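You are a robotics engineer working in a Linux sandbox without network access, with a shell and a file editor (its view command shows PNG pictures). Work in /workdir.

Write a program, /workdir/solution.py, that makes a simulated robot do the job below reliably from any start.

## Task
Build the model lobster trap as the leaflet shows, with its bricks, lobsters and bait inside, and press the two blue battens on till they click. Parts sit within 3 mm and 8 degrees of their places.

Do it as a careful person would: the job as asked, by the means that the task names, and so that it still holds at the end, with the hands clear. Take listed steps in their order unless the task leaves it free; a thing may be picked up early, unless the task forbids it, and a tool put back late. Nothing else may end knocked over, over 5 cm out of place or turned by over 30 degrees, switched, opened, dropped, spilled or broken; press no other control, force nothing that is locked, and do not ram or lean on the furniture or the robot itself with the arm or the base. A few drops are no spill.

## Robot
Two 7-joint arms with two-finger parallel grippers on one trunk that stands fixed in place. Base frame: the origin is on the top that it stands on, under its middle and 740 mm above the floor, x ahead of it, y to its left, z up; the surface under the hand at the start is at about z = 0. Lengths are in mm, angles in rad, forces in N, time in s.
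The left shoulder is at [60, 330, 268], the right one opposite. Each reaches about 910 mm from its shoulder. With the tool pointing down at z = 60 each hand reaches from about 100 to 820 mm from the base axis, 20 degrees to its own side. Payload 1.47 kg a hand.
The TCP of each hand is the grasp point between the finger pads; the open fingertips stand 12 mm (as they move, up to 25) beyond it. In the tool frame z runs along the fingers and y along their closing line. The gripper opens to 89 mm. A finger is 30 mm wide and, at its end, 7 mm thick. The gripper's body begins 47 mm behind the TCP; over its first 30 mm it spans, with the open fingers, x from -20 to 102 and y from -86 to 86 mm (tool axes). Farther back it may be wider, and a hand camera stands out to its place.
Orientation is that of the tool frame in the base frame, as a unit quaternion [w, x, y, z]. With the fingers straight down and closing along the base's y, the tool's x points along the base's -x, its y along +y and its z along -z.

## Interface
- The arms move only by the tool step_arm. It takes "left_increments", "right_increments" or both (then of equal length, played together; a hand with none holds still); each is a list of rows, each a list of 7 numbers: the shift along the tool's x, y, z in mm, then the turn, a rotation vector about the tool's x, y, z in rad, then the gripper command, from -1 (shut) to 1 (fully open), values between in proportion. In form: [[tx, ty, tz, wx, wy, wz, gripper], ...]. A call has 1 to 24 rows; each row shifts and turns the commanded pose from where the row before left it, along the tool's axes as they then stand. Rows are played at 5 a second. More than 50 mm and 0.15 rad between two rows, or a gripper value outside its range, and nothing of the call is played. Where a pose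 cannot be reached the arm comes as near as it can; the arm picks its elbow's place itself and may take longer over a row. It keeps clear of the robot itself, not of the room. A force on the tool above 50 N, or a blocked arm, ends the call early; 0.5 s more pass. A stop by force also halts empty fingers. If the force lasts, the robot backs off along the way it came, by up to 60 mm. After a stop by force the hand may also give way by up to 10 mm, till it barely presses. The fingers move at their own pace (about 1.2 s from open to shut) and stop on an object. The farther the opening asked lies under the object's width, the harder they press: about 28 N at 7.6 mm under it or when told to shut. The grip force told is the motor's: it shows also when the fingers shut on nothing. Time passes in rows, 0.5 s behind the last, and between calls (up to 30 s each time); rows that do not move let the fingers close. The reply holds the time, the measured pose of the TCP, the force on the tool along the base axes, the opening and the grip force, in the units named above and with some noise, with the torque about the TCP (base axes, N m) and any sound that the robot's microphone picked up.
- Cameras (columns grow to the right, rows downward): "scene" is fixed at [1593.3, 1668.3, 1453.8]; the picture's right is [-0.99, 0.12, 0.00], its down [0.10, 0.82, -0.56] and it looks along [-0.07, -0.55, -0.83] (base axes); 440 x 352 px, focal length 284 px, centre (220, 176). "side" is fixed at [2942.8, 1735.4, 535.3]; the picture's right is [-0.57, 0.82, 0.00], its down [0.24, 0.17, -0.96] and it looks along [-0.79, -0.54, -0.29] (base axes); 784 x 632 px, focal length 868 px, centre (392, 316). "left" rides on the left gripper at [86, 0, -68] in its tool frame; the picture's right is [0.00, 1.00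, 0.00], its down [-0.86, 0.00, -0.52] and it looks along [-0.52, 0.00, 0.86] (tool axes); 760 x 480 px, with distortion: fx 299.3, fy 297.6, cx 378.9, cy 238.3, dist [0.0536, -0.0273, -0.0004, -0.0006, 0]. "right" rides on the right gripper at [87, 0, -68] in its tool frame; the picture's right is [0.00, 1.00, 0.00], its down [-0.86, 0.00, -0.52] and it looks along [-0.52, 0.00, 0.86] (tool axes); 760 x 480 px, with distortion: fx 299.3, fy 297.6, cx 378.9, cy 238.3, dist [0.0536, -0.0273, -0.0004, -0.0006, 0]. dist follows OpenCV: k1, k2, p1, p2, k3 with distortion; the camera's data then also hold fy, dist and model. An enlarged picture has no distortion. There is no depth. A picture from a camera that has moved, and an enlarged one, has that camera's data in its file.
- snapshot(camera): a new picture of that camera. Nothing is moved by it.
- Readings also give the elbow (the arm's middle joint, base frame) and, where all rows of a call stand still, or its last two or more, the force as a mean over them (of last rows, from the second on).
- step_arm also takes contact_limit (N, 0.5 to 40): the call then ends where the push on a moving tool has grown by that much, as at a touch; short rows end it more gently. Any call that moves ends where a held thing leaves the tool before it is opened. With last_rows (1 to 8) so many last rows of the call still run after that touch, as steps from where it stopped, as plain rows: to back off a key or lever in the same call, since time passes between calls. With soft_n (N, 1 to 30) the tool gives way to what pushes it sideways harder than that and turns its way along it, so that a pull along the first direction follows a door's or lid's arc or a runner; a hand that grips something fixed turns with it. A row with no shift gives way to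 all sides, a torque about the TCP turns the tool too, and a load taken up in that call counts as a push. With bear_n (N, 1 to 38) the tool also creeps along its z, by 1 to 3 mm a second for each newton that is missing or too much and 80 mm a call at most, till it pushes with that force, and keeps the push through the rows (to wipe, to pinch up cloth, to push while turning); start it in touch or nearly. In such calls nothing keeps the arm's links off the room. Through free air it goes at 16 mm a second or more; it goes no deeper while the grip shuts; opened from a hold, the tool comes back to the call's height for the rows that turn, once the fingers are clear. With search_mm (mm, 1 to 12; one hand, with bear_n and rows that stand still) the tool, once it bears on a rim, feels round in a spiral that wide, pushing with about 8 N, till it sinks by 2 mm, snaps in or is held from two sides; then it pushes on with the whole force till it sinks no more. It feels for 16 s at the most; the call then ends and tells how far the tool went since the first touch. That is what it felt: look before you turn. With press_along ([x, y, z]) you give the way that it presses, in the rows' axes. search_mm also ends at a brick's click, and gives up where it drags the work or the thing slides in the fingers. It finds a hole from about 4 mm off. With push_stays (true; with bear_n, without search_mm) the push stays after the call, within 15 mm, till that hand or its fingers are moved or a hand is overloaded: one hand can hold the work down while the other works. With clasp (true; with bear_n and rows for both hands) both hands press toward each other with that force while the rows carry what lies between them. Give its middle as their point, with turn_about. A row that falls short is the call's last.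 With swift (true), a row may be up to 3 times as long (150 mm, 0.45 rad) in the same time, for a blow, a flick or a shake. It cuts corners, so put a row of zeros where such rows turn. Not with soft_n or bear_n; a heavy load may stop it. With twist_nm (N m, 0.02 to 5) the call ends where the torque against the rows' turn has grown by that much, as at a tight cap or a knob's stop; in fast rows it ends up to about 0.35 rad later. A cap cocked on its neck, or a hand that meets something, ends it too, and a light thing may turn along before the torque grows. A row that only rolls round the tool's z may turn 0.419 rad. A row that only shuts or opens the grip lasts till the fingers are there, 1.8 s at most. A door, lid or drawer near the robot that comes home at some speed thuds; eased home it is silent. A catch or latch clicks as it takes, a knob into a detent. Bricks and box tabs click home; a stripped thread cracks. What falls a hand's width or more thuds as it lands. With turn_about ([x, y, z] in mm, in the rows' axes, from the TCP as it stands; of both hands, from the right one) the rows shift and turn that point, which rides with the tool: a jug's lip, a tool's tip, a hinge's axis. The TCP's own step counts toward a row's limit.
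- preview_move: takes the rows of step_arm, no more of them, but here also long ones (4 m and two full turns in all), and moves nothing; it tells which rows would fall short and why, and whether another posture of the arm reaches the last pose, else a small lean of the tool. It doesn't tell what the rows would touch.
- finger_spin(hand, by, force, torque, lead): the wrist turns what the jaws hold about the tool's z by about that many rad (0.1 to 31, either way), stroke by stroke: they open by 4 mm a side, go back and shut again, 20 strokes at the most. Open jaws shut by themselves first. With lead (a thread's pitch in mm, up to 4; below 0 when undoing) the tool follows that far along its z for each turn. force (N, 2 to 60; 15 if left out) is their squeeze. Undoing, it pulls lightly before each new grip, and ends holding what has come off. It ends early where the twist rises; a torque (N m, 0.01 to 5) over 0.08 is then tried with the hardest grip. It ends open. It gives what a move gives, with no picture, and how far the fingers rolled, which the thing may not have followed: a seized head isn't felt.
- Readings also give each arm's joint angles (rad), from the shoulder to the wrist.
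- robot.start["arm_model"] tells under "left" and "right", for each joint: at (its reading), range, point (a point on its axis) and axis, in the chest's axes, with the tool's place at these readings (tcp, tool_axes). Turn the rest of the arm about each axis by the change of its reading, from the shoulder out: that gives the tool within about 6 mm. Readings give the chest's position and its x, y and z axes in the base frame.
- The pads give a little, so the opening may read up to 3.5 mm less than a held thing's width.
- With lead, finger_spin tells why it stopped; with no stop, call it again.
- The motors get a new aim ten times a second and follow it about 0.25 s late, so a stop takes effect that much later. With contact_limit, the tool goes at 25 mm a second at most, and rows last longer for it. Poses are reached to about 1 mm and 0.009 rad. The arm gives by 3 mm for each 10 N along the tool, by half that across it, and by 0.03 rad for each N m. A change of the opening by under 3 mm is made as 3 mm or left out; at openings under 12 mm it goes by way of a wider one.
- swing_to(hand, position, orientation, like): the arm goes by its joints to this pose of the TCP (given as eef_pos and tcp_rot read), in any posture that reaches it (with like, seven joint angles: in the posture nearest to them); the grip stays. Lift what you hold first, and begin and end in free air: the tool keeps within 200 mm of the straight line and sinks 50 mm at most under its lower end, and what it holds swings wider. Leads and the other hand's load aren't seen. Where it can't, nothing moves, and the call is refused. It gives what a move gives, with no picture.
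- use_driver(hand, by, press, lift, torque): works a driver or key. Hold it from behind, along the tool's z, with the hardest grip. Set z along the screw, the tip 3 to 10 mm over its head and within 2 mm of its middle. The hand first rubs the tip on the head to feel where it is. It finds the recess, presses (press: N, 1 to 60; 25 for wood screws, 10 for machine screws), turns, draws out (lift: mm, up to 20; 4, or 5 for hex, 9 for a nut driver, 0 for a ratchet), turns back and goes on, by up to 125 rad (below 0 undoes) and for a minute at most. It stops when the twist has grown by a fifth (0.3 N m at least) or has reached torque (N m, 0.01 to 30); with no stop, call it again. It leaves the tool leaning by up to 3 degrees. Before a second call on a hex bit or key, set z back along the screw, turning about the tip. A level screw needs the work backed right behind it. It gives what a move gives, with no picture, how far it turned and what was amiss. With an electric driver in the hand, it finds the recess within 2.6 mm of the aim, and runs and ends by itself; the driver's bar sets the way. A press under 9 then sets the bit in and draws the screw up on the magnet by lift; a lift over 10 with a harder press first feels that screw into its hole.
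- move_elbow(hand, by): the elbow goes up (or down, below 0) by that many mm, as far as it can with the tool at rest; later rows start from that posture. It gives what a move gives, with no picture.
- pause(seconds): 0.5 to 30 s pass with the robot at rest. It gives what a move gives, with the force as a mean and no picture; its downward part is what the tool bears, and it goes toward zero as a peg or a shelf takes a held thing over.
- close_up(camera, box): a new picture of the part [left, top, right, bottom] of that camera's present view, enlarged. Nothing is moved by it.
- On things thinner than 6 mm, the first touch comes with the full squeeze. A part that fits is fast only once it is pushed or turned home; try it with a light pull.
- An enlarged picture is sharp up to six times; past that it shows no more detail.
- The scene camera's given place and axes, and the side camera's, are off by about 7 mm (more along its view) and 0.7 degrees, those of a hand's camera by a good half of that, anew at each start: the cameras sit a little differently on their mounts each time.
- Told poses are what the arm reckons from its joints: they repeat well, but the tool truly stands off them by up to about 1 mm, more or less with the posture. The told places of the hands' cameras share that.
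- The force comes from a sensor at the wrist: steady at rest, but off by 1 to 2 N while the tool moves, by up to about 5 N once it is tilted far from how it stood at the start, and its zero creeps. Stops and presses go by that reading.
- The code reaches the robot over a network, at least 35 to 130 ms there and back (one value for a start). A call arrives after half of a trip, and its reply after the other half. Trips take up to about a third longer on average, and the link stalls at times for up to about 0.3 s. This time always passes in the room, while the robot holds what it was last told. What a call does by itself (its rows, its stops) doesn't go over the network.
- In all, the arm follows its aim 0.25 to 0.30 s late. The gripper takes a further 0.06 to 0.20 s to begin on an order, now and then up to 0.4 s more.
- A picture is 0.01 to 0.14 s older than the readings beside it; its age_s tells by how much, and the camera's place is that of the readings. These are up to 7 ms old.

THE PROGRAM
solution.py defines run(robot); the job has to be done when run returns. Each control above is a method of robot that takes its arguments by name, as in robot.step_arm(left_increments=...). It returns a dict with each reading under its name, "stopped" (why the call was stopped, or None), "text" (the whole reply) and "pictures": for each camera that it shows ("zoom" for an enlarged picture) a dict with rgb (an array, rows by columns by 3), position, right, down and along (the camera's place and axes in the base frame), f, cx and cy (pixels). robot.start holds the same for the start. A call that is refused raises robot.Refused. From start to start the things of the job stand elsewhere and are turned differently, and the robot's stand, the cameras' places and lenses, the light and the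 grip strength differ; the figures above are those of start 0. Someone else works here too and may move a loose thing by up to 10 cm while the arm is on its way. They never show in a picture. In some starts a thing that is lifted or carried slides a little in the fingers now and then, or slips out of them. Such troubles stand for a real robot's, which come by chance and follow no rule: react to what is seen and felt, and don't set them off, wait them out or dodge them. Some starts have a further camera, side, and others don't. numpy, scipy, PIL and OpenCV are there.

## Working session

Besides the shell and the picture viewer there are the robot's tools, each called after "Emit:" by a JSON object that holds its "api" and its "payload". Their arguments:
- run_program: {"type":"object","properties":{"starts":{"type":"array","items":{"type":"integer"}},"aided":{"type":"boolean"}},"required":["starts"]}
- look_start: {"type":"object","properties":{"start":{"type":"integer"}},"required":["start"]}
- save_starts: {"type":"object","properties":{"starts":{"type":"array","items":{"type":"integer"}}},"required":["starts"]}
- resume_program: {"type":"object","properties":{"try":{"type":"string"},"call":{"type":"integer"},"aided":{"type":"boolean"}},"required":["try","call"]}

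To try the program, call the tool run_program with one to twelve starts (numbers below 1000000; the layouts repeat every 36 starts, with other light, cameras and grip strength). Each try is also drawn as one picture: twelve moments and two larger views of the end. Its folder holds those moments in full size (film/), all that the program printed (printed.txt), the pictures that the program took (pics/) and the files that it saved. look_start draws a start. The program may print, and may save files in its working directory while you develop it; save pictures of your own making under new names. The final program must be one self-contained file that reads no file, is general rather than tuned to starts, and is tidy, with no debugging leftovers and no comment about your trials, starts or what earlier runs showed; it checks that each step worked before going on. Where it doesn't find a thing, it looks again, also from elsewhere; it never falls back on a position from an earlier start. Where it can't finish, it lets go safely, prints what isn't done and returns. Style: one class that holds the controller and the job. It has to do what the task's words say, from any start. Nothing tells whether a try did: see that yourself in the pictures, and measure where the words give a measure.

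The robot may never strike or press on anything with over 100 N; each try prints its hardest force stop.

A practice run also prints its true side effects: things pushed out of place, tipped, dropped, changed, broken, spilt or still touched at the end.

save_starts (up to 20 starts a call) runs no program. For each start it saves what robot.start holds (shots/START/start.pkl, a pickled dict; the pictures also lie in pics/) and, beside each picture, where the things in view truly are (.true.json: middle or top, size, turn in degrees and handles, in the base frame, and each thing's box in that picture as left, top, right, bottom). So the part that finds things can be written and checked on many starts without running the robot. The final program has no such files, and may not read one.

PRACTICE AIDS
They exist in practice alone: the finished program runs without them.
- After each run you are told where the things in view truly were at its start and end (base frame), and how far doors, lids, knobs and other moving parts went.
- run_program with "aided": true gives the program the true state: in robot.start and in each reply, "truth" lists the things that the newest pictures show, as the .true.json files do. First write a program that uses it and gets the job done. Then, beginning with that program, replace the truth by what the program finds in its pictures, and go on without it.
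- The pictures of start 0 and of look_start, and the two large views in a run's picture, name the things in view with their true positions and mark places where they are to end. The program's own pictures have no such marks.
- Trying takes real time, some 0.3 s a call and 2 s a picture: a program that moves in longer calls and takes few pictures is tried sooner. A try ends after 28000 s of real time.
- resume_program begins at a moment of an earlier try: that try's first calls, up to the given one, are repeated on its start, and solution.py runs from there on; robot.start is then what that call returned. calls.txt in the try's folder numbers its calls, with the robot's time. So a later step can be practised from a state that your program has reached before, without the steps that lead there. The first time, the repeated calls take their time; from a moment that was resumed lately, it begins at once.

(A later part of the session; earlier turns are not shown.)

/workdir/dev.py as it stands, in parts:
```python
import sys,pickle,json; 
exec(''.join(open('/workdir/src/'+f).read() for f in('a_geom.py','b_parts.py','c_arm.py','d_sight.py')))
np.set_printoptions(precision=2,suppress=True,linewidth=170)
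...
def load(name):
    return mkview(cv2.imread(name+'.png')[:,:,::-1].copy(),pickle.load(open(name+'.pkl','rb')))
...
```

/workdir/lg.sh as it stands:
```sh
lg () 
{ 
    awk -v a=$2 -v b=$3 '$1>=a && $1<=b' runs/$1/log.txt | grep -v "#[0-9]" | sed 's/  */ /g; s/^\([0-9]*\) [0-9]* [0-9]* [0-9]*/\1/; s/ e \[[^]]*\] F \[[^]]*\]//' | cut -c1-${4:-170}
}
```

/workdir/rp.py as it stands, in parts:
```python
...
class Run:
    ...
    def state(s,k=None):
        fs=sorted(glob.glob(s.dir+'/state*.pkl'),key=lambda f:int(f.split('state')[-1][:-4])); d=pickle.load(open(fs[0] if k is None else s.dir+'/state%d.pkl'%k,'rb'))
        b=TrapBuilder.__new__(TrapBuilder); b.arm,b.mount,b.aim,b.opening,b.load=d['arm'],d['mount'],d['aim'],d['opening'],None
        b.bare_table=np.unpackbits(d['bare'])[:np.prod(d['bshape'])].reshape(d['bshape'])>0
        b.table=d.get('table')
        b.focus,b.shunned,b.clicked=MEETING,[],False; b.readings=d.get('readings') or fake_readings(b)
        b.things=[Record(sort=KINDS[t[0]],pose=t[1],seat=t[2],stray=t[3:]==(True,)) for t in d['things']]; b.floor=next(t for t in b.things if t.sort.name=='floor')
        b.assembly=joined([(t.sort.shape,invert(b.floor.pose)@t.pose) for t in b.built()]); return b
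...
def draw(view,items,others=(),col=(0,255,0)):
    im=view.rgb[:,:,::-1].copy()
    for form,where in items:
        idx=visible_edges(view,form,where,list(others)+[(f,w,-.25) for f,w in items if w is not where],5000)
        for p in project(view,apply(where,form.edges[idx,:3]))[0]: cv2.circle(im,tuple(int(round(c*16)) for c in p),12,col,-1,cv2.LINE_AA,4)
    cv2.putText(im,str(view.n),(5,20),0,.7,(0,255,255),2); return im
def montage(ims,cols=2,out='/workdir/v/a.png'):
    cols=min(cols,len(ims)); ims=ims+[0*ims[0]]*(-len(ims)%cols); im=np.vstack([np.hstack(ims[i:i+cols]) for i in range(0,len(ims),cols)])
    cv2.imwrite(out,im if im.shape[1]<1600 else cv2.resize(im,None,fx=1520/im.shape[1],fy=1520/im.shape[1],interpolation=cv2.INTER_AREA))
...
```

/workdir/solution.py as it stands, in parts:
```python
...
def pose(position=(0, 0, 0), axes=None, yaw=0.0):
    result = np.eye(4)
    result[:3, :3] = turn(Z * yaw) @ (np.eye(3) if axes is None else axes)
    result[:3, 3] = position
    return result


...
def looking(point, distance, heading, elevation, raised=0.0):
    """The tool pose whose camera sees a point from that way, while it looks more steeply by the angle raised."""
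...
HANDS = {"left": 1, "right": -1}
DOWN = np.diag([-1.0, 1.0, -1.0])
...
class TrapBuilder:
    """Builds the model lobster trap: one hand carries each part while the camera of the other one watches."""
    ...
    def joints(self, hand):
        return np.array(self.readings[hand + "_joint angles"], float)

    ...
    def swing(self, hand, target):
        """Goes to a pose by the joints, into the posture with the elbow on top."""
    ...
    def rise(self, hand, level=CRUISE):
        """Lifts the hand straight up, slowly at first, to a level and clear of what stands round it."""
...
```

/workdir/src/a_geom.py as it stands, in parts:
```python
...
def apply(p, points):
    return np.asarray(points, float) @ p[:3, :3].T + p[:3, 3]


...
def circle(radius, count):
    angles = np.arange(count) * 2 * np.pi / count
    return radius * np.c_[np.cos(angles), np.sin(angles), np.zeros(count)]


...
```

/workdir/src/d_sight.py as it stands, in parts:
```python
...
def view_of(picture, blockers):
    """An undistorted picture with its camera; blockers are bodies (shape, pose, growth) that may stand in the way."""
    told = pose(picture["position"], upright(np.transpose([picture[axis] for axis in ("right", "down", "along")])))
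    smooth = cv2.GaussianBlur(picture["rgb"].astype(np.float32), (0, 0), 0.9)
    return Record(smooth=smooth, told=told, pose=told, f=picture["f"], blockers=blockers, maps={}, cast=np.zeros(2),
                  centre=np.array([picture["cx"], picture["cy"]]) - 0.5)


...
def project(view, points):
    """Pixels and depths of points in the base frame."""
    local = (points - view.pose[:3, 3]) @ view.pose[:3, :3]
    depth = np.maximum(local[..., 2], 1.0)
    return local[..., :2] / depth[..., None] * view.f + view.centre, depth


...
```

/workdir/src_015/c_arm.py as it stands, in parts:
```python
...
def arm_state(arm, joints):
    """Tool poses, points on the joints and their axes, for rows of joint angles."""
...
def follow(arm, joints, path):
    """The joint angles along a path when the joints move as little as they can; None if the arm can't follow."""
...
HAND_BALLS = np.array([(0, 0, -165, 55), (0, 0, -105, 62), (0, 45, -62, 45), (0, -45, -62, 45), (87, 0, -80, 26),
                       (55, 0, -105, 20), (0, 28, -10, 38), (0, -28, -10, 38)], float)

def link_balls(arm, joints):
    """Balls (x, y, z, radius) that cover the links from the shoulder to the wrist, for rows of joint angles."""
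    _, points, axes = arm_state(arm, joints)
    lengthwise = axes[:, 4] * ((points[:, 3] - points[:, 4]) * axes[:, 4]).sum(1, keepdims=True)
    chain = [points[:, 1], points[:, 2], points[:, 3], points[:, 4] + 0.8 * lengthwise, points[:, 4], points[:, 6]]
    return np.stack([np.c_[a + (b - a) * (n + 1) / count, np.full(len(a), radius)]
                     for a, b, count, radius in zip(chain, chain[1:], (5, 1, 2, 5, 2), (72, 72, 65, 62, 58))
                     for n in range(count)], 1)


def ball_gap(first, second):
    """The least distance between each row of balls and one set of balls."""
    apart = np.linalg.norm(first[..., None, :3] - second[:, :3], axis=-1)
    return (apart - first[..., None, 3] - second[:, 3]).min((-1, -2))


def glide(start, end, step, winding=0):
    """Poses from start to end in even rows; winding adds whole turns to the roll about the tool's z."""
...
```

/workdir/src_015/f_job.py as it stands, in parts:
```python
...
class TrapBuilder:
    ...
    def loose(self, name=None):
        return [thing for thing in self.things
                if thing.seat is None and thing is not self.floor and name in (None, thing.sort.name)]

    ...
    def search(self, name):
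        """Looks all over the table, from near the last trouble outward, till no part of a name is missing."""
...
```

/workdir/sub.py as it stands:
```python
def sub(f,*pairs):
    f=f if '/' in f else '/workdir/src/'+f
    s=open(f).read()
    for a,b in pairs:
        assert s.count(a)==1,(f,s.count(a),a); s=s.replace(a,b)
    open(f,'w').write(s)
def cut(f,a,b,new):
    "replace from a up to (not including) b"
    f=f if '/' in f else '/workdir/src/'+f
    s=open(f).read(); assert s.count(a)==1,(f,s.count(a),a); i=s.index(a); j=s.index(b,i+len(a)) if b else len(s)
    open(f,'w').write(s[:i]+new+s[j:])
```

```bash
cd /workdir && . lg.sh; lg 015_start6 370 400 260 | grep "> \|plan" | head -24 | cut -c1-230;  python - <<'E'
import cv2
a=cv2.imread('/workdir/start0/pics/000_side.png'); print(a.shape); cv2.imwrite('/workdir/v/a.png',cv2.resize(a[170:400,230:560],None,fx=3.5,fy=3.5,interpolation=cv2.INTER_CUBIC))
E
```

```text
371 plan left 2.92 30 40 [569.21 577.55 14.82] z [-0.01 -0.71 -0.71] to [562.75 50.81 137. ] z [-0.3 -0.64 -0.71] True
372 > step l 24 [570.3 579.6 157.4] g 39.7 q3 0.28 q7 -2.27 L24 the left upper arm leant on something, up to 6 N
373 > step l 1 [570.3 579.4 157.3] g 39.7 q3 0.28 q7 -2.27 L24 
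374 > move l 0 14.52068346351291 [570.3 579.4 157.3] g 39.7 q3 0.28 q7 -2.27 L24 
375 > step r 11 [395.5 49.7 286.9] g 88.8 q3 0.47 q7 -2.09 L182 
377 > step l 19 8 [571. 580.6 67. ] g 39.7 q3 0.27 q7 -2.34 L20 the left upper arm leant on something, up to 28 N
379 > step l 2 8 [569.8 577.8 60.7] g 39.7 q3 0.27 q7 -2.35 L20 the left upper arm leant on something, up to 26 N
380 > step l 10 8 [570.5 579.5 34.5] g 39.7 q3 0.26 q7 -2.37 L18 the left upper arm leant on something, up to 53 N | hardest press of base, trunk or arm so far: 53 N | stops so far: 1 | stopped in row 10 (left hand): the arm was b
381 > step l 12 [570.5 579.1 165.9] g 39.7 q3 0.30 q7 -2.25 L25 the left upper arm leant on something, up to 44 N | hardest press of base, trunk or arm so far: 53 N | stops so far: 1
382 > step r 2 [395.6 49.7 286.9] g 88.8 q3 0.47 q7 -2.09 L182 hardest press of base, trunk or arm so far: 53 N | stops so far: 1
383 > step l 10 [585.5 485.4 257.1] g 88.8 q3 0.25 q7 -1.75 L45 hardest press of base, trunk or arm so far: 53 N | stops so far: 1
385 > step l 21 [640.8 638. 256.9] g 88.8 q3 -0.13 q7 0.19 L30 hardest press of base, trunk or arm so far: 53 N | stops so far: 1
387 > step l 18 [497.2 638.4 257.3] g 88.8 q3 -0.45 q7 1.85 L44 hardest press of base, trunk or arm so far: 53 N | stops so far: 1
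388 plan left 2.93 30 40 [569.32 577.08 14.59] z [-0.01 -0.71 -0.71] to [562.75 50.81 137. ] z [-0.3 -0.64 -0.71] True
389 > step l 15 [568.9 579.5 160.6] g 39.7 q3 -0.10 q7 0.76 L19 hardest press of base, trunk or arm so far: 53 N | stops so far: 1
391 > step l 19 8 [568.6 579. 66.9] g 39.7 q3 -0.10 q7 0.67 L12 hardest press of base, trunk or arm so far: 53 N | stops so far: 1
393 > step l 2 8 [569. 579.1 60. ] g 39.7 q3 -0.10 q7 0.67 L11 the left upper arm leant on something, up to 6 N | hardest press of base, trunk or arm so far: 53 N | stops so far: 1
394 > step l 10 8 [569.6 579.7 30.7] g 39.7 q3 -0.09 q7 0.64 L7 the left upper arm leant on something, up to 25 N | hardest press of base, trunk or arm so far: 53 N | stops so far: 1
395 > step l 1 [569.2 579.5 30.3] g 29.6 q3 -0.09 q7 0.64 L7 the left upper arm leant on something, up to 25 N | hardest press of base, trunk or arm so far: 53 N | stops so far: 1
396 > step l 12 [568.7 578.2 169.8] g 29.6 q3 -0.09 q7 0.78 L20 the left upper arm leant on something, up to 23 N | hardest press of base, trunk or arm so far: 53 N | stops so far: 1
397 > step l 24 [569.5 125.7 183.2] g 29.6 q3 0.55 q7 -1.66 L31 hardest press of base, trunk or arm so far: 53 N | stops so far: 1
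398 > step l 6 [569.6 63.6 186.2] g 29.6 q3 0.64 q7 -1.93 L26 hardest press of base, trunk or arm so far: 53 N | stops so far: 1
399 > move l 0 21.02078235102249 [570. 63.8 186.2] g 29.6 q3 0.46 q7 -2.00 L27 hardest press of base, trunk or arm so far: 53 N | stops so far: 1
(632, 784, 3)
```

View /workdir/v/a.png

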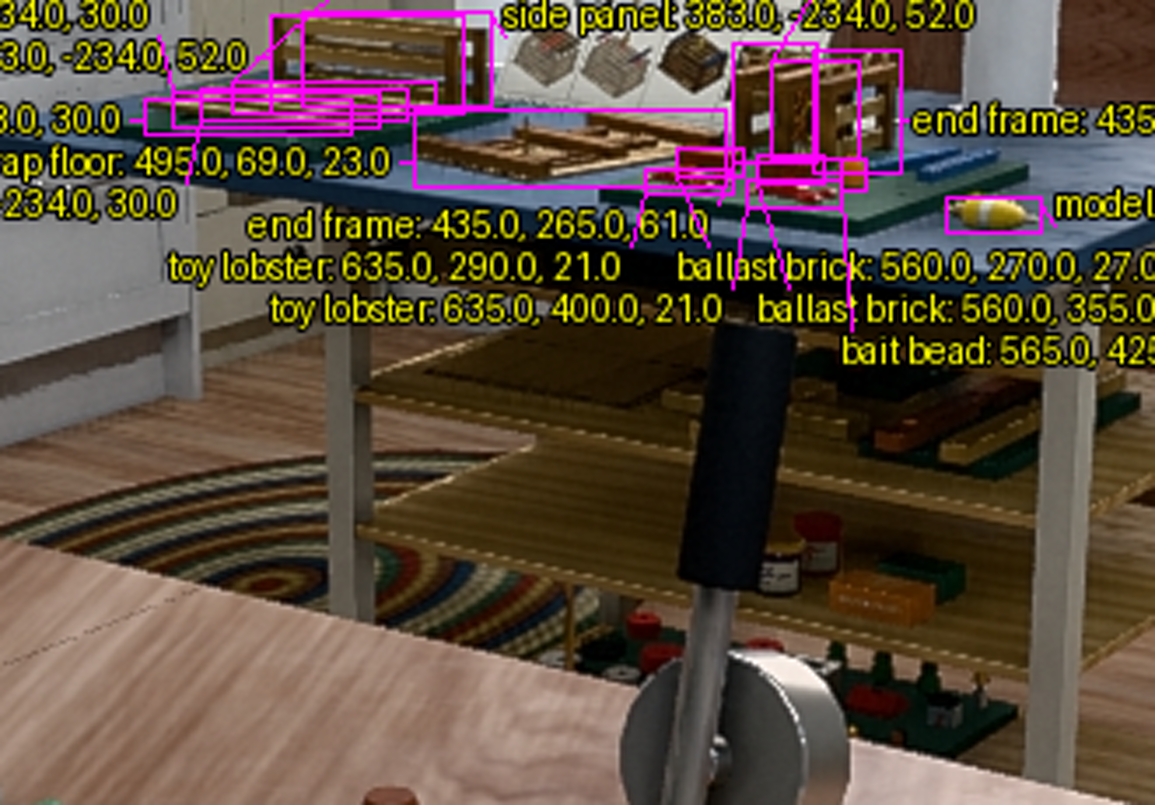

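```bash
cd /workdir && python - <<'E'
s=''.join(open('/workdir/src/'+f+'.py').read() for f in 'a_geom b_parts c_arm d_sight e_plan f_job'.split())
s+='''
import re,pickle
def run(robot):
    b=TrapBuilder(robot); data=[]
    for h in HANDS: b.rise(h,380)
    for park in ((620,330,300),(60,850,300),(420,700,300)):
        b.swing('left',pose(park,DOWN,np.arctan2(park[1]-330,park[0]-60)+np.pi))
        for point,d,hd,el in (((130,330,400),480,110,5),((60,330,330),480,130,-8)):
            try: b.swing('right',looking(np.array(point,float),d,np.radians(hd),np.radians(el),0.1))
            except Setback as e: print(e); continue
            p=robot.close_up(camera='right',box=[0,0,760,480])['pictures']['zoom']; data.append((p,b.joints('left')))
    pickle.dump((data,b.arm),open('data.pkl','wb'))
'''
open('solution.py','w').write(s)
E
```

```text
(no output)
```

Emit:
{"api": "run_program", "payload": {"starts": [6], "aided": true}}

```text
start 6: the program ran to its end; ended at 28 s after 17 calls; force stops 0; side effects: none; picture: runs/018_start6/film.png
truly, at the start (base frame, mm): trap floor middle [563.0, 51.0, 23.0], turned 5.0 degrees; side panel middle [450.0, -249.0, 52.0], turned 88.0 degrees; side panel middle [400.0, -247.0, 52.0], turned 88.0 degrees; top lath middle [646.0, -255.0, 30.0], turned 88.0 degrees; top lath middle [600.0, -254.0, 30.0], turned 88.0 degrees; top lath middle [554.0, -252.0, 30.0], turned 88.0 degrees; top lath middle [508.0, -251.0, 30.0], turned 88.0 degrees; end frame middle [435.0, 265.0, 61.0], turned 90.0 degrees; end frame middle [435.0, 355.0, 61.0], turned 90.0 degrees; net frame middle [435.0, 310.0, 53.0], turned 90.0 degrees; ballast brick middle [560.0, 270.0, 27.0], turned 90.0 degrees; toy lobster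 middle [635.0, 290.0, 21.0], turned 90.0 degrees; ballast brick middle [566.0, 328.0, 27.0], turned -169.0 degrees; toy lobster middle [635.0, 400.0, 21.0], turned 90.0 degrees; bait bead middle [539.0, 455.0, 32.0], turned -131.0 degrees; model buoy middle [569.0, 577.0, 15.0], turned -1.0 degrees
truly, at the end (base frame, mm): trap floor middle [563.0, 51.0, 23.0], turned 5.0 degrees; side panel middle [450.0, -249.0, 52.0], turned 88.0 degrees; side panel middle [400.0, -247.0, 52.0], turned 88.0 degrees; top lath middle [646.0, -255.0, 30.0], turned 88.0 degrees; top lath middle [600.0, -254.0, 30.0], turned 88.0 degrees; top lath middle [554.0, -252.0, 30.0], turned 88.0 degrees; top lath middle [508.0, -251.0, 30.0], turned 88.0 degrees; end frame middle [435.0, 265.0, 61.0], turned 90.0 degrees; end frame middle [435.0, 355.0, 61.0], turned 90.0 degrees; net frame middle [435.0, 310.0, 53.0], turned 90.0 degrees; ballast brick middle [560.0, 270.0, 27.0], turned 90.0 degrees; toy lobster middle [635.0, 290.0, 21.0], turned 90.0 degrees; ballast brick middle [566.0, 328.0, 27.0], turned -169.0 degrees; toy lobster middle [635.0, 400.0, 21.0], turned 90.0 degrees; bait bead middle [539.0, 455.0, 32.0], turned -131.0 degrees; model buoy middle [569.0, 577.0, 15.0], turned -1.0 degrees
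```

```bash
cd /workdir && cat > t23.py <<'E'
from rp import *
data,arm=pickle.load(open('runs/018_start6/data.pkl','rb')); ims=[]; b=Run('015_start6').state()
for p,j in data:
    v=view_of(p,[]); v.rgb=p['rgb']; v.n=len(ims); im=draw(v,[(t.sort.shape,t.pose) for t in b.loose('leaflet')])
    for x in link_balls(arm['left'],j[None])[0]:
        px,d=project(v,x[None,:3]); cv2.circle(im,tuple(px[0].astype(int).tolist()),int(x[3]*v.f/d[0]),(0,0,255),1,cv2.LINE_AA)
    ims.append(im)
montage(ims)
E
python t23.py
```

```text
(no output)
```

View /workdir/v/a.png

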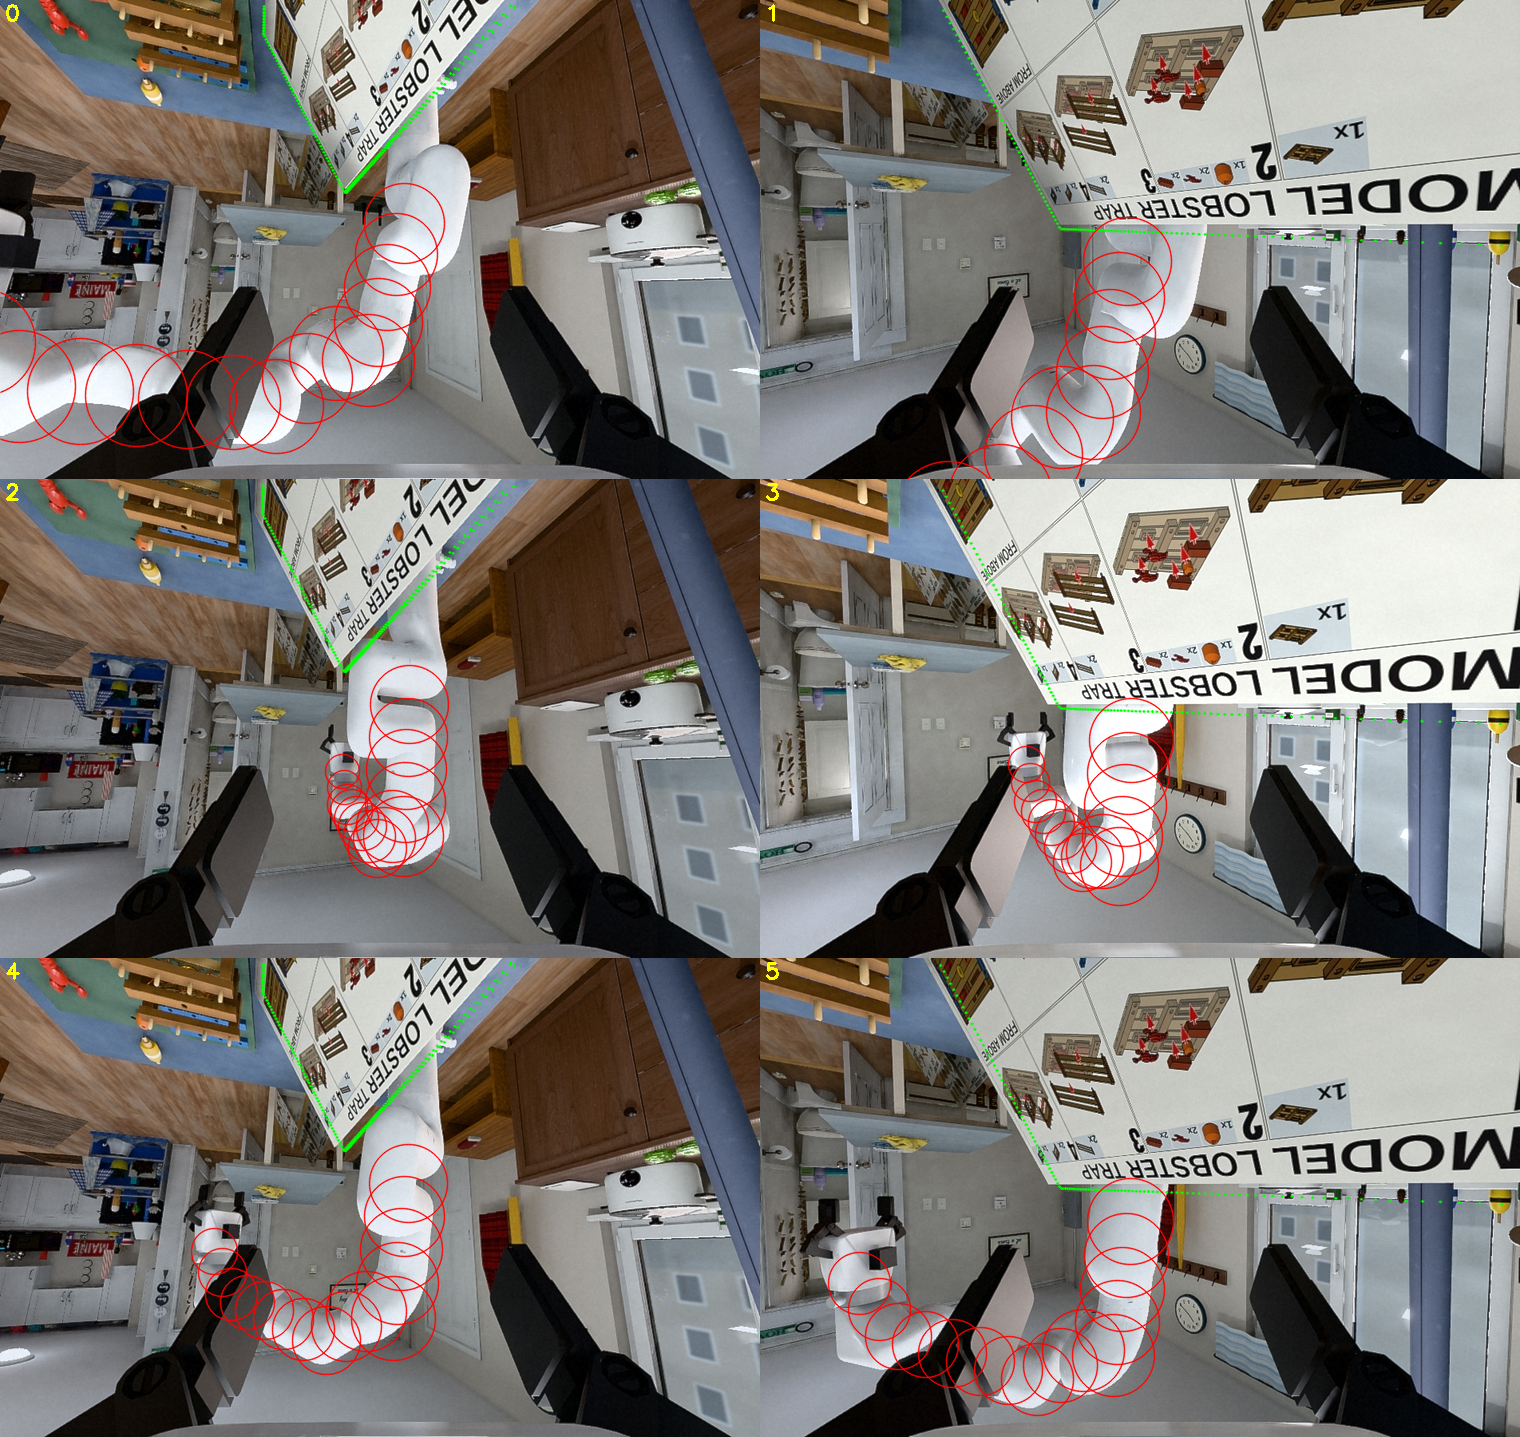

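```bash
cd /workdir && python - <<'E'
from sub import *
cut('c_arm.py','def link_balls','def ball_gap','''def link_balls(arm, joints):
    """Balls (x, y, z, radius) that cover the links from the shoulder to the wrist, for rows of joint angles.
    The upper arm and the forearm each have a part that bulges out to one side."""
    _, points, axes = arm_state(arm, joints)
    shoulder, upper, elbow, wrist, flange = (points[:, k] for k in (1, 2, 3, 4, 6))
    lower = wrist + 0.8 * axes[:, 4] * ((elbow - wrist) * axes[:, 4]).sum(1, keepdims=True)
    bulge, cuff = shoulder - 58 * axes[:, 1], wrist + CUFF * axes[:, 5]
    links = ((shoulder, upper, 5, 72), (bulge - 55 * axes[:, 2], bulge + 110 * axes[:, 2], 3, 56), (upper, elbow, 1, 72),
             (elbow, lower, 2, 65), (lower, wrist, 5, 62), (cuff - 140 * axes[:, 4], cuff, 2, 48), (wrist, flange, 2, 58))
    return np.stack([np.c_[a + (b - a) * (n + 1) / count, np.full(len(a), radius)]
                     for a, b, count, radius in links for n in range(count)], 1)


''')
E
cat >> t22.py <<'E'
E
python - <<'E'
from rp import *
import re,rp
data,arm=pickle.load(open('runs/017_start23/data.pkl','rb')); cases=[]
for jl,jr,path,t in data:
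    m=re.search(r'row (\d+): ([^;]*)',t)
    if not m or 'other' not in m[2] or int(m[1])<2: continue
    k=int(m[1])-1; start=arm_state(arm['right'],jr[None])[0][0]; J=follow(arm['right'],jr,glide(start,path[0],30)+path[1:k+1]); cases.append((jl,(J[-1]+J[-2])/2,path[k]))
def balls(a,j):
    tools=arm_state(a,j[None])[0]; return np.vstack([link_balls(a,j[None])[0],np.c_[apply(tools[0],HAND_BALLS[:,:3]),HAND_BALLS[:,3]]])
_,p,a=arm_state(arm['left'],cases[0][0][None]); print(p[0].round(),a[0])
for rp.CUFF in (-50,0,50):
    g=np.array([ball_gap(balls(arm['right'],jr)[None],balls(arm['left'],jl))[0] for jl,jr,_ in cases]); print(rp.CUFF,g.std(),np.percentile(g,[0,10,50,90,100]))
print([(int(g[i]),cases[i][2][2,3],cases[i][2][:3,2].round(1),round(cases[i][0][0],1)) for i in np.argsort(-g)[:8]])
data,arm=pickle.load(open('runs/018_start6/data.pkl','rb')); ims=[]
for (p,j),rp.CUFF in zip([data[k] for k in (2,5,2,5)],(-50,-50,50,50)):
    v=view_of(p,[]); im=p['rgb'][...,::-1].copy()
    for x in link_balls(arm['left'],j[None])[0][[5,6,7,16,17]]:
        px,d=project(v,x[None,:3]); cv2.circle(im,tuple(px[0].astype(int).tolist()),int(x[3]*v.f/d[0]),(0,0,255),1,cv2.LINE_AA)
    ims.append(im[120:,:480])
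montage(ims)
E
```

```text
[[ 60. 330. 268.]
 [ 60. 330. 268.]
 [-23. 283. 545.]
 [ 20. 308. 562.]
 [314. 481. 646.]
 [314. 481. 646.]
 [380. 520. 550.]] [[ 0.    0.   -1.  ]
 [-0.49  0.87  0.  ]
 [ 0.28  0.16 -0.95]
 [-0.51  0.86 -0.  ]
 [-0.86 -0.51 -0.02]
 [-0.51  0.86  0.  ]
 [-0.   -0.    1.  ]]
-50 23.423245823641516 [-54.52 -29.85  -5.1   29.03  52.85]
0 23.423245823641516 [-54.52 -29.85  -5.1   29.03  52.85]
50 23.423245823641516 [-54.52 -29.85  -5.1   29.03  52.85]
[(52, np.float64(100.0), array([ 0.3, -0.3, -0.9]), np.float64(-0.5)), (47, np.float64(45.0), array([ 0.3, -0.3, -0.9]), np.float64(-0.5)), (37, np.float64(220.0), array([ 0.3, -0.3, -0.9]), np.float64(-0.5)), (37, np.float64(165.0), array([ 0.3, -0.3, -0.9]), np.float64(-0.5)), (34, np.float64(300.0), array([ 0.3, -0.3, -0.9]), np.float64(-0.5)), (30, np.float64(220.0), array([ 0.,  0., -1.]), np.float64(-0.5)), (30, np.float64(220.0), array([ 0.,  0., -1.]), np.float64(-0.5)), (29, np.float64(100.0), array([ 0.,  0., -1.]), np.float64(-1.5))]
```

View /workdir/v/a.png

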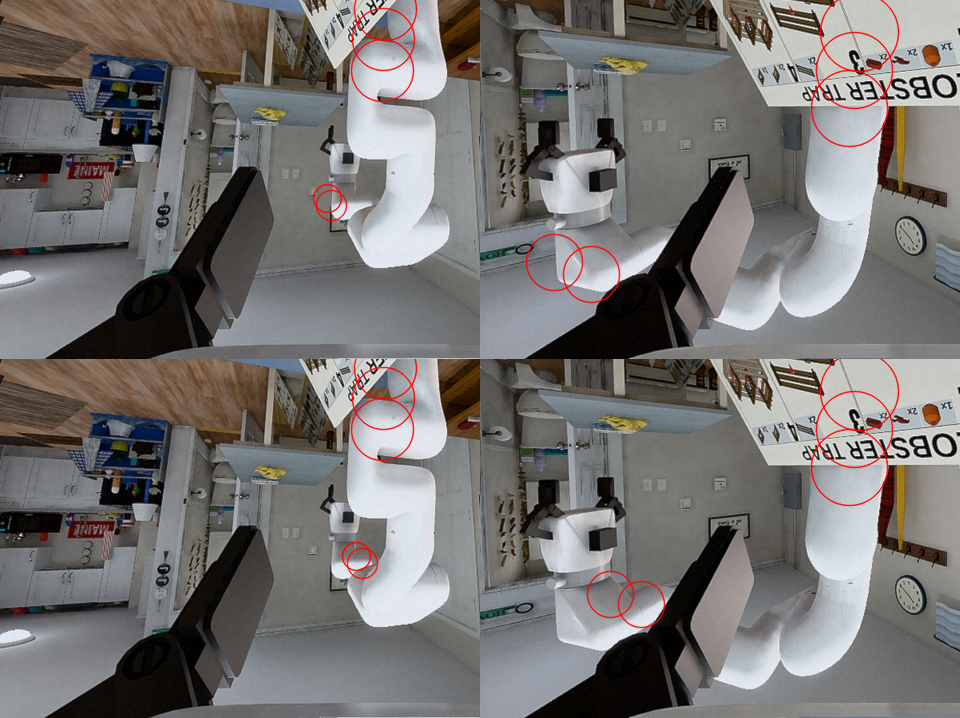

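```bash
cd /workdir && wc -l src/*.py && cat src/c_arm.py
```

```text
   187 src/a_geom.py
   132 src/b_parts.py
   158 src/c_arm.py
   578 src/d_sight.py
   147 src/e_plan.py
   855 src/f_job.py
   115 src/z_dev.py
  2172 total


# ---------------------------------------------------------------- the gripper (tool axes) and the arm

OPEN = 88.8
CAMERA = pose((86.5, 0, -68), turn(Y * -0.544) @ turn(Z * np.pi / 2))


def tip_depth(gap):
    """How far the fingertips stand beyond the TCP."""
    return np.sqrt(55 ** 2 - (gap / 2 - 9) ** 2) - 30


@lru_cache(maxsize=64)
def finger_solids(gap, opened):
    """The two fingers, with the room they sweep between two openings."""
    inner, outer, low, high = gap / 2, opened / 2, tip_depth(gap), tip_depth(opened)
    solids = []
    for side in (-1, 1):
        outline = [(x, side * y, z) for y in (inner, outer + 7.5)
                   for x, z in ((-16, high - 45), (16, high - 45), (-16, low - 2.5), (16, low - 2.5), (-13.5, low),
                                (13.5, low))]
        solids += [solid(outline), box((-9, 9), (side * (inner + 7), side * (outer + 14.5)), (high - 45, low - 7.5))]
    return solids


@lru_cache(maxsize=64)
def body_solids(gap):
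    half, tip = gap / 2, tip_depth(gap)
    knuckle = min(half + 47, 86)
    solids = [solid([(a * x, b * y, z) for a in (-1, 1) for b in (-1, 1) for x, y, z in ((23, 50, -44), (39, 47, -150))]),
              box((-56, -28), (-20, 20), (-120, -78)), lathe(0, 0, [(42, -185), (42, -150)], 10)]
    for side in (-1, 1):
        solids.append(solid([(x, side * y, z) for x in (-7, 7) for y, z in (
            (half + 14, tip - 38), (knuckle, tip - 64), (knuckle, tip - 82), (45, -90), (half + 8, tip - 50))]))
        solids.append(solid([(x, side * y, z) for x in (-15, 15) for y, z in (
            (half + 2, tip - 44), (half + 19, tip - 39), (half + 22, tip - 52), (32, -58), (9, -50))]))
    return solids


CAMERA_SOLIDS = [solid(apply(CAMERA, box((-14, 14), (-13, 13), (-26, 0)).corners) - X * 7),
                 solid([(x, y, z + dz) for x, z in ((78, -88), (33, -120)) for y in (-6, 6) for dz in (-6, 6)])]
CAMERA_SHAPE = shape(CAMERA_SOLIDS)


@lru_cache(maxsize=64)
def hand_shape(gap):
    return shape(finger_solids(gap, gap) + body_solids(gap))


@lru_cache(maxsize=64)
def hand_points(gap, opened):
    """Points on the fingers, and points on the rest of the hand."""
    return surface(finger_solids(gap, opened), 3.0), surface(body_solids(opened) + CAMERA_SOLIDS, 9.0)


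def arm_of(model, chest):
    """An arm's joints in the base frame, at the readings of its model."""
    return Record(at=np.array(model["at"]), range=np.array(model["range"]), points=apply(chest, model["point"]),
                  axes=unit(np.array(model["axis"]) @ chest[:3, :3].T),
                  tool=chest @ pose(model["tcp"], upright(np.transpose(model["tool_axes"]))))


def arm_state(arm, joints):
    """Tool poses, points on the joints and their axes, for rows of joint angles."""
    moved = np.tile(np.eye(4), (len(joints), 1, 1))
    steps = Rotation.from_rotvec(((joints - arm.at)[..., None] * arm.axes).reshape(-1, 3)).as_matrix()
    steps = steps.reshape(-1, 7, 3, 3)
    points, axes = np.zeros((2, len(joints), 7, 3))
    for k in range(7):
        points[:, k] = moved[:, :3, :3] @ arm.points[k] + moved[:, :3, 3]
        axes[:, k] = moved[:, :3, :3] @ arm.axes[k]
        moved[:, :3, :3] = moved[:, :3, :3] @ steps[:, k]
        moved[:, :3, 3] = points[:, k] - moved[:, :3, :3] @ arm.points[k]
    return moved @ arm.tool, points, axes


def leeway(arm, joints):
    """How far (rad) rows of joint angles are from the stops and from a stretched elbow."""
    return np.min([(joints - arm.range[:, 0]).min(-1), (arm.range[:, 1] - joints).min(-1), joints[..., 3] - 0.5], axis=0)


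def postures(arm, targets):
    """Joint angles with the elbow on top for tool poses, and their leeway (below 0 where out of reach)."""
    offset = targets[:, :3, 3] - 150 * targets[:, :3, 2] - arm.points[1]
    joints = np.tile([0, 0.2, 0, 1.7, 0, 1.3, 0], (len(targets), 1))
    joints[:, 0] = np.arctan2(offset[:, 1], offset[:, 0]) * arm.axes[0, 2]
    free = [0, 1, 3, 4, 5]
    for _ in range(16):
        tools, points, axes = arm_state(arm, joints)
        along = tools[:, None, :3, 2]
        miss = np.c_[(targets - tools)[:, :3, 3] / 300, (targets - tools)[:, :3, 2]]
        slope = np.concatenate([np.cross(axes, tools[:, None, :3, 3] - points) / 300, np.cross(axes, along)], 2)[:, free]
        step = np.linalg.solve(slope @ slope.transpose(0, 2, 1) + 2e-3 * np.eye(5), slope @ miss[..., None])[..., 0]
        joints[:, free] += step / np.maximum(1, np.abs(step).max(1, keepdims=True) / 0.35)
    tools, _, axes = arm_state(arm, joints)
    joints[:, 6] = np.arctan2((np.cross(tools[:, :3, 0], targets[:, :3, 0]) * axes[:, 6]).sum(1),
                              (tools[:, :3, 0] * targets[:, :3, 0]).sum(1))
    return joints, np.where(np.abs(miss).max(1) < 0.005, leeway(arm, joints), -1)


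def follow(arm, joints, path):
    """The joint angles along a path when the joints move as little as they can; None if the arm can't follow."""
    result = []
    for target in path:
        for _ in range(3):
            (tool,), (points,), (axes,) = arm_state(arm, joints[None])
            miss = np.r_[(target - tool)[:3, 3] / 300, turn_vector(target[:3, :3] @ tool[:3, :3].T)]
            slope = np.c_[np.cross(axes, tool[:3, 3] - points) / 300, axes]
            joints = joints + slope @ np.linalg.solve(slope.T @ slope + 2e-4 * np.eye(6), miss)
        if np.abs(miss).max() > 0.01:
            return None
        result.append(joints)
    return np.array(result)


HAND_BALLS = np.array([(0, 0, -165, 55), (0, 0, -105, 62), (0, 45, -62, 45), (0, -45, -62, 45), (87, 0, -80, 26),
                       (55, 0, -105, 20), (0, 28, -10, 38), (0, -28, -10, 38)], float)


def link_balls(arm, joints):
    """Balls (x, y, z, radius) that cover the links from the shoulder to the wrist, for rows of joint angles.
    The upper arm and the forearm each have a part that bulges out to one side."""
    _, points, axes = arm_state(arm, joints)
    shoulder, upper, elbow, wrist, flange = (points[:, k] for k in (1, 2, 3, 4, 6))
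    lower = wrist + 0.8 * axes[:, 4] * ((elbow - wrist) * axes[:, 4]).sum(1, keepdims=True)
    bulge, cuff = shoulder - 58 * axes[:, 1], wrist + CUFF * axes[:, 5]
    links = ((shoulder, upper, 5, 72), (bulge - 55 * axes[:, 2], bulge + 110 * axes[:, 2], 3, 56), (upper, elbow, 1, 72),
             (elbow, lower, 2, 65), (lower, wrist, 5, 62), (cuff - 140 * axes[:, 4], cuff, 2, 48), (wrist, flange, 2, 58))
    return np.stack([np.c_[a + (b - a) * (n + 1) / count, np.full(len(a), radius)]
                     for a, b, count, radius in links for n in range(count)], 1)


def ball_gap(first, second):
    """The least distance between each row of balls and one set of balls."""
    apart = np.linalg.norm(first[..., None, :3] - second[:, :3], axis=-1)
    return (apart - first[..., None, 3] - second[:, 3]).min((-1, -2))


def glide(start, end, step, winding=0):
    """Poses from start to end in even rows; winding adds whole turns to the roll about the tool's z."""
    axis = np.cross(start[:3, 2], end[:3, 2])
    tilt = unit(axis) * np.arctan2(np.linalg.norm(axis), start[:3, 2] @ end[:3, 2])
    rest = (turn(tilt) @ start[:3, :3]).T @ end[:3, :3]
    roll = np.arctan2(rest[1, 0], rest[0, 0]) + 2 * np.pi * winding
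    way = end[:3, 3] - start[:3, 3]
    count = int(np.ceil(max(np.linalg.norm(way) / step, np.hypot(np.linalg.norm(tilt), roll) / 0.14, 1)))
    return [pose(start[:3, 3] + way * t, turn(tilt * t) @ start[:3, :3] @ turn(Z * roll * t))
            for t in np.arange(1, count + 1) / count]


def looking(point, distance, heading, elevation, raised=0.0):
    """The tool pose whose camera sees a point from that way, while it looks more steeply by the angle raised."""
    def ray(slope):
        return np.array([np.cos(heading) * np.cos(slope), np.sin(heading) * np.cos(slope), -np.sin(slope)])

    along, right = ray(elevation + raised), np.array([-np.sin(heading), np.cos(heading), 0])
    return pose(point - distance * ray(elevation), np.c_[right, np.cross(along, right), along]) @ invert(CAMERA)
```

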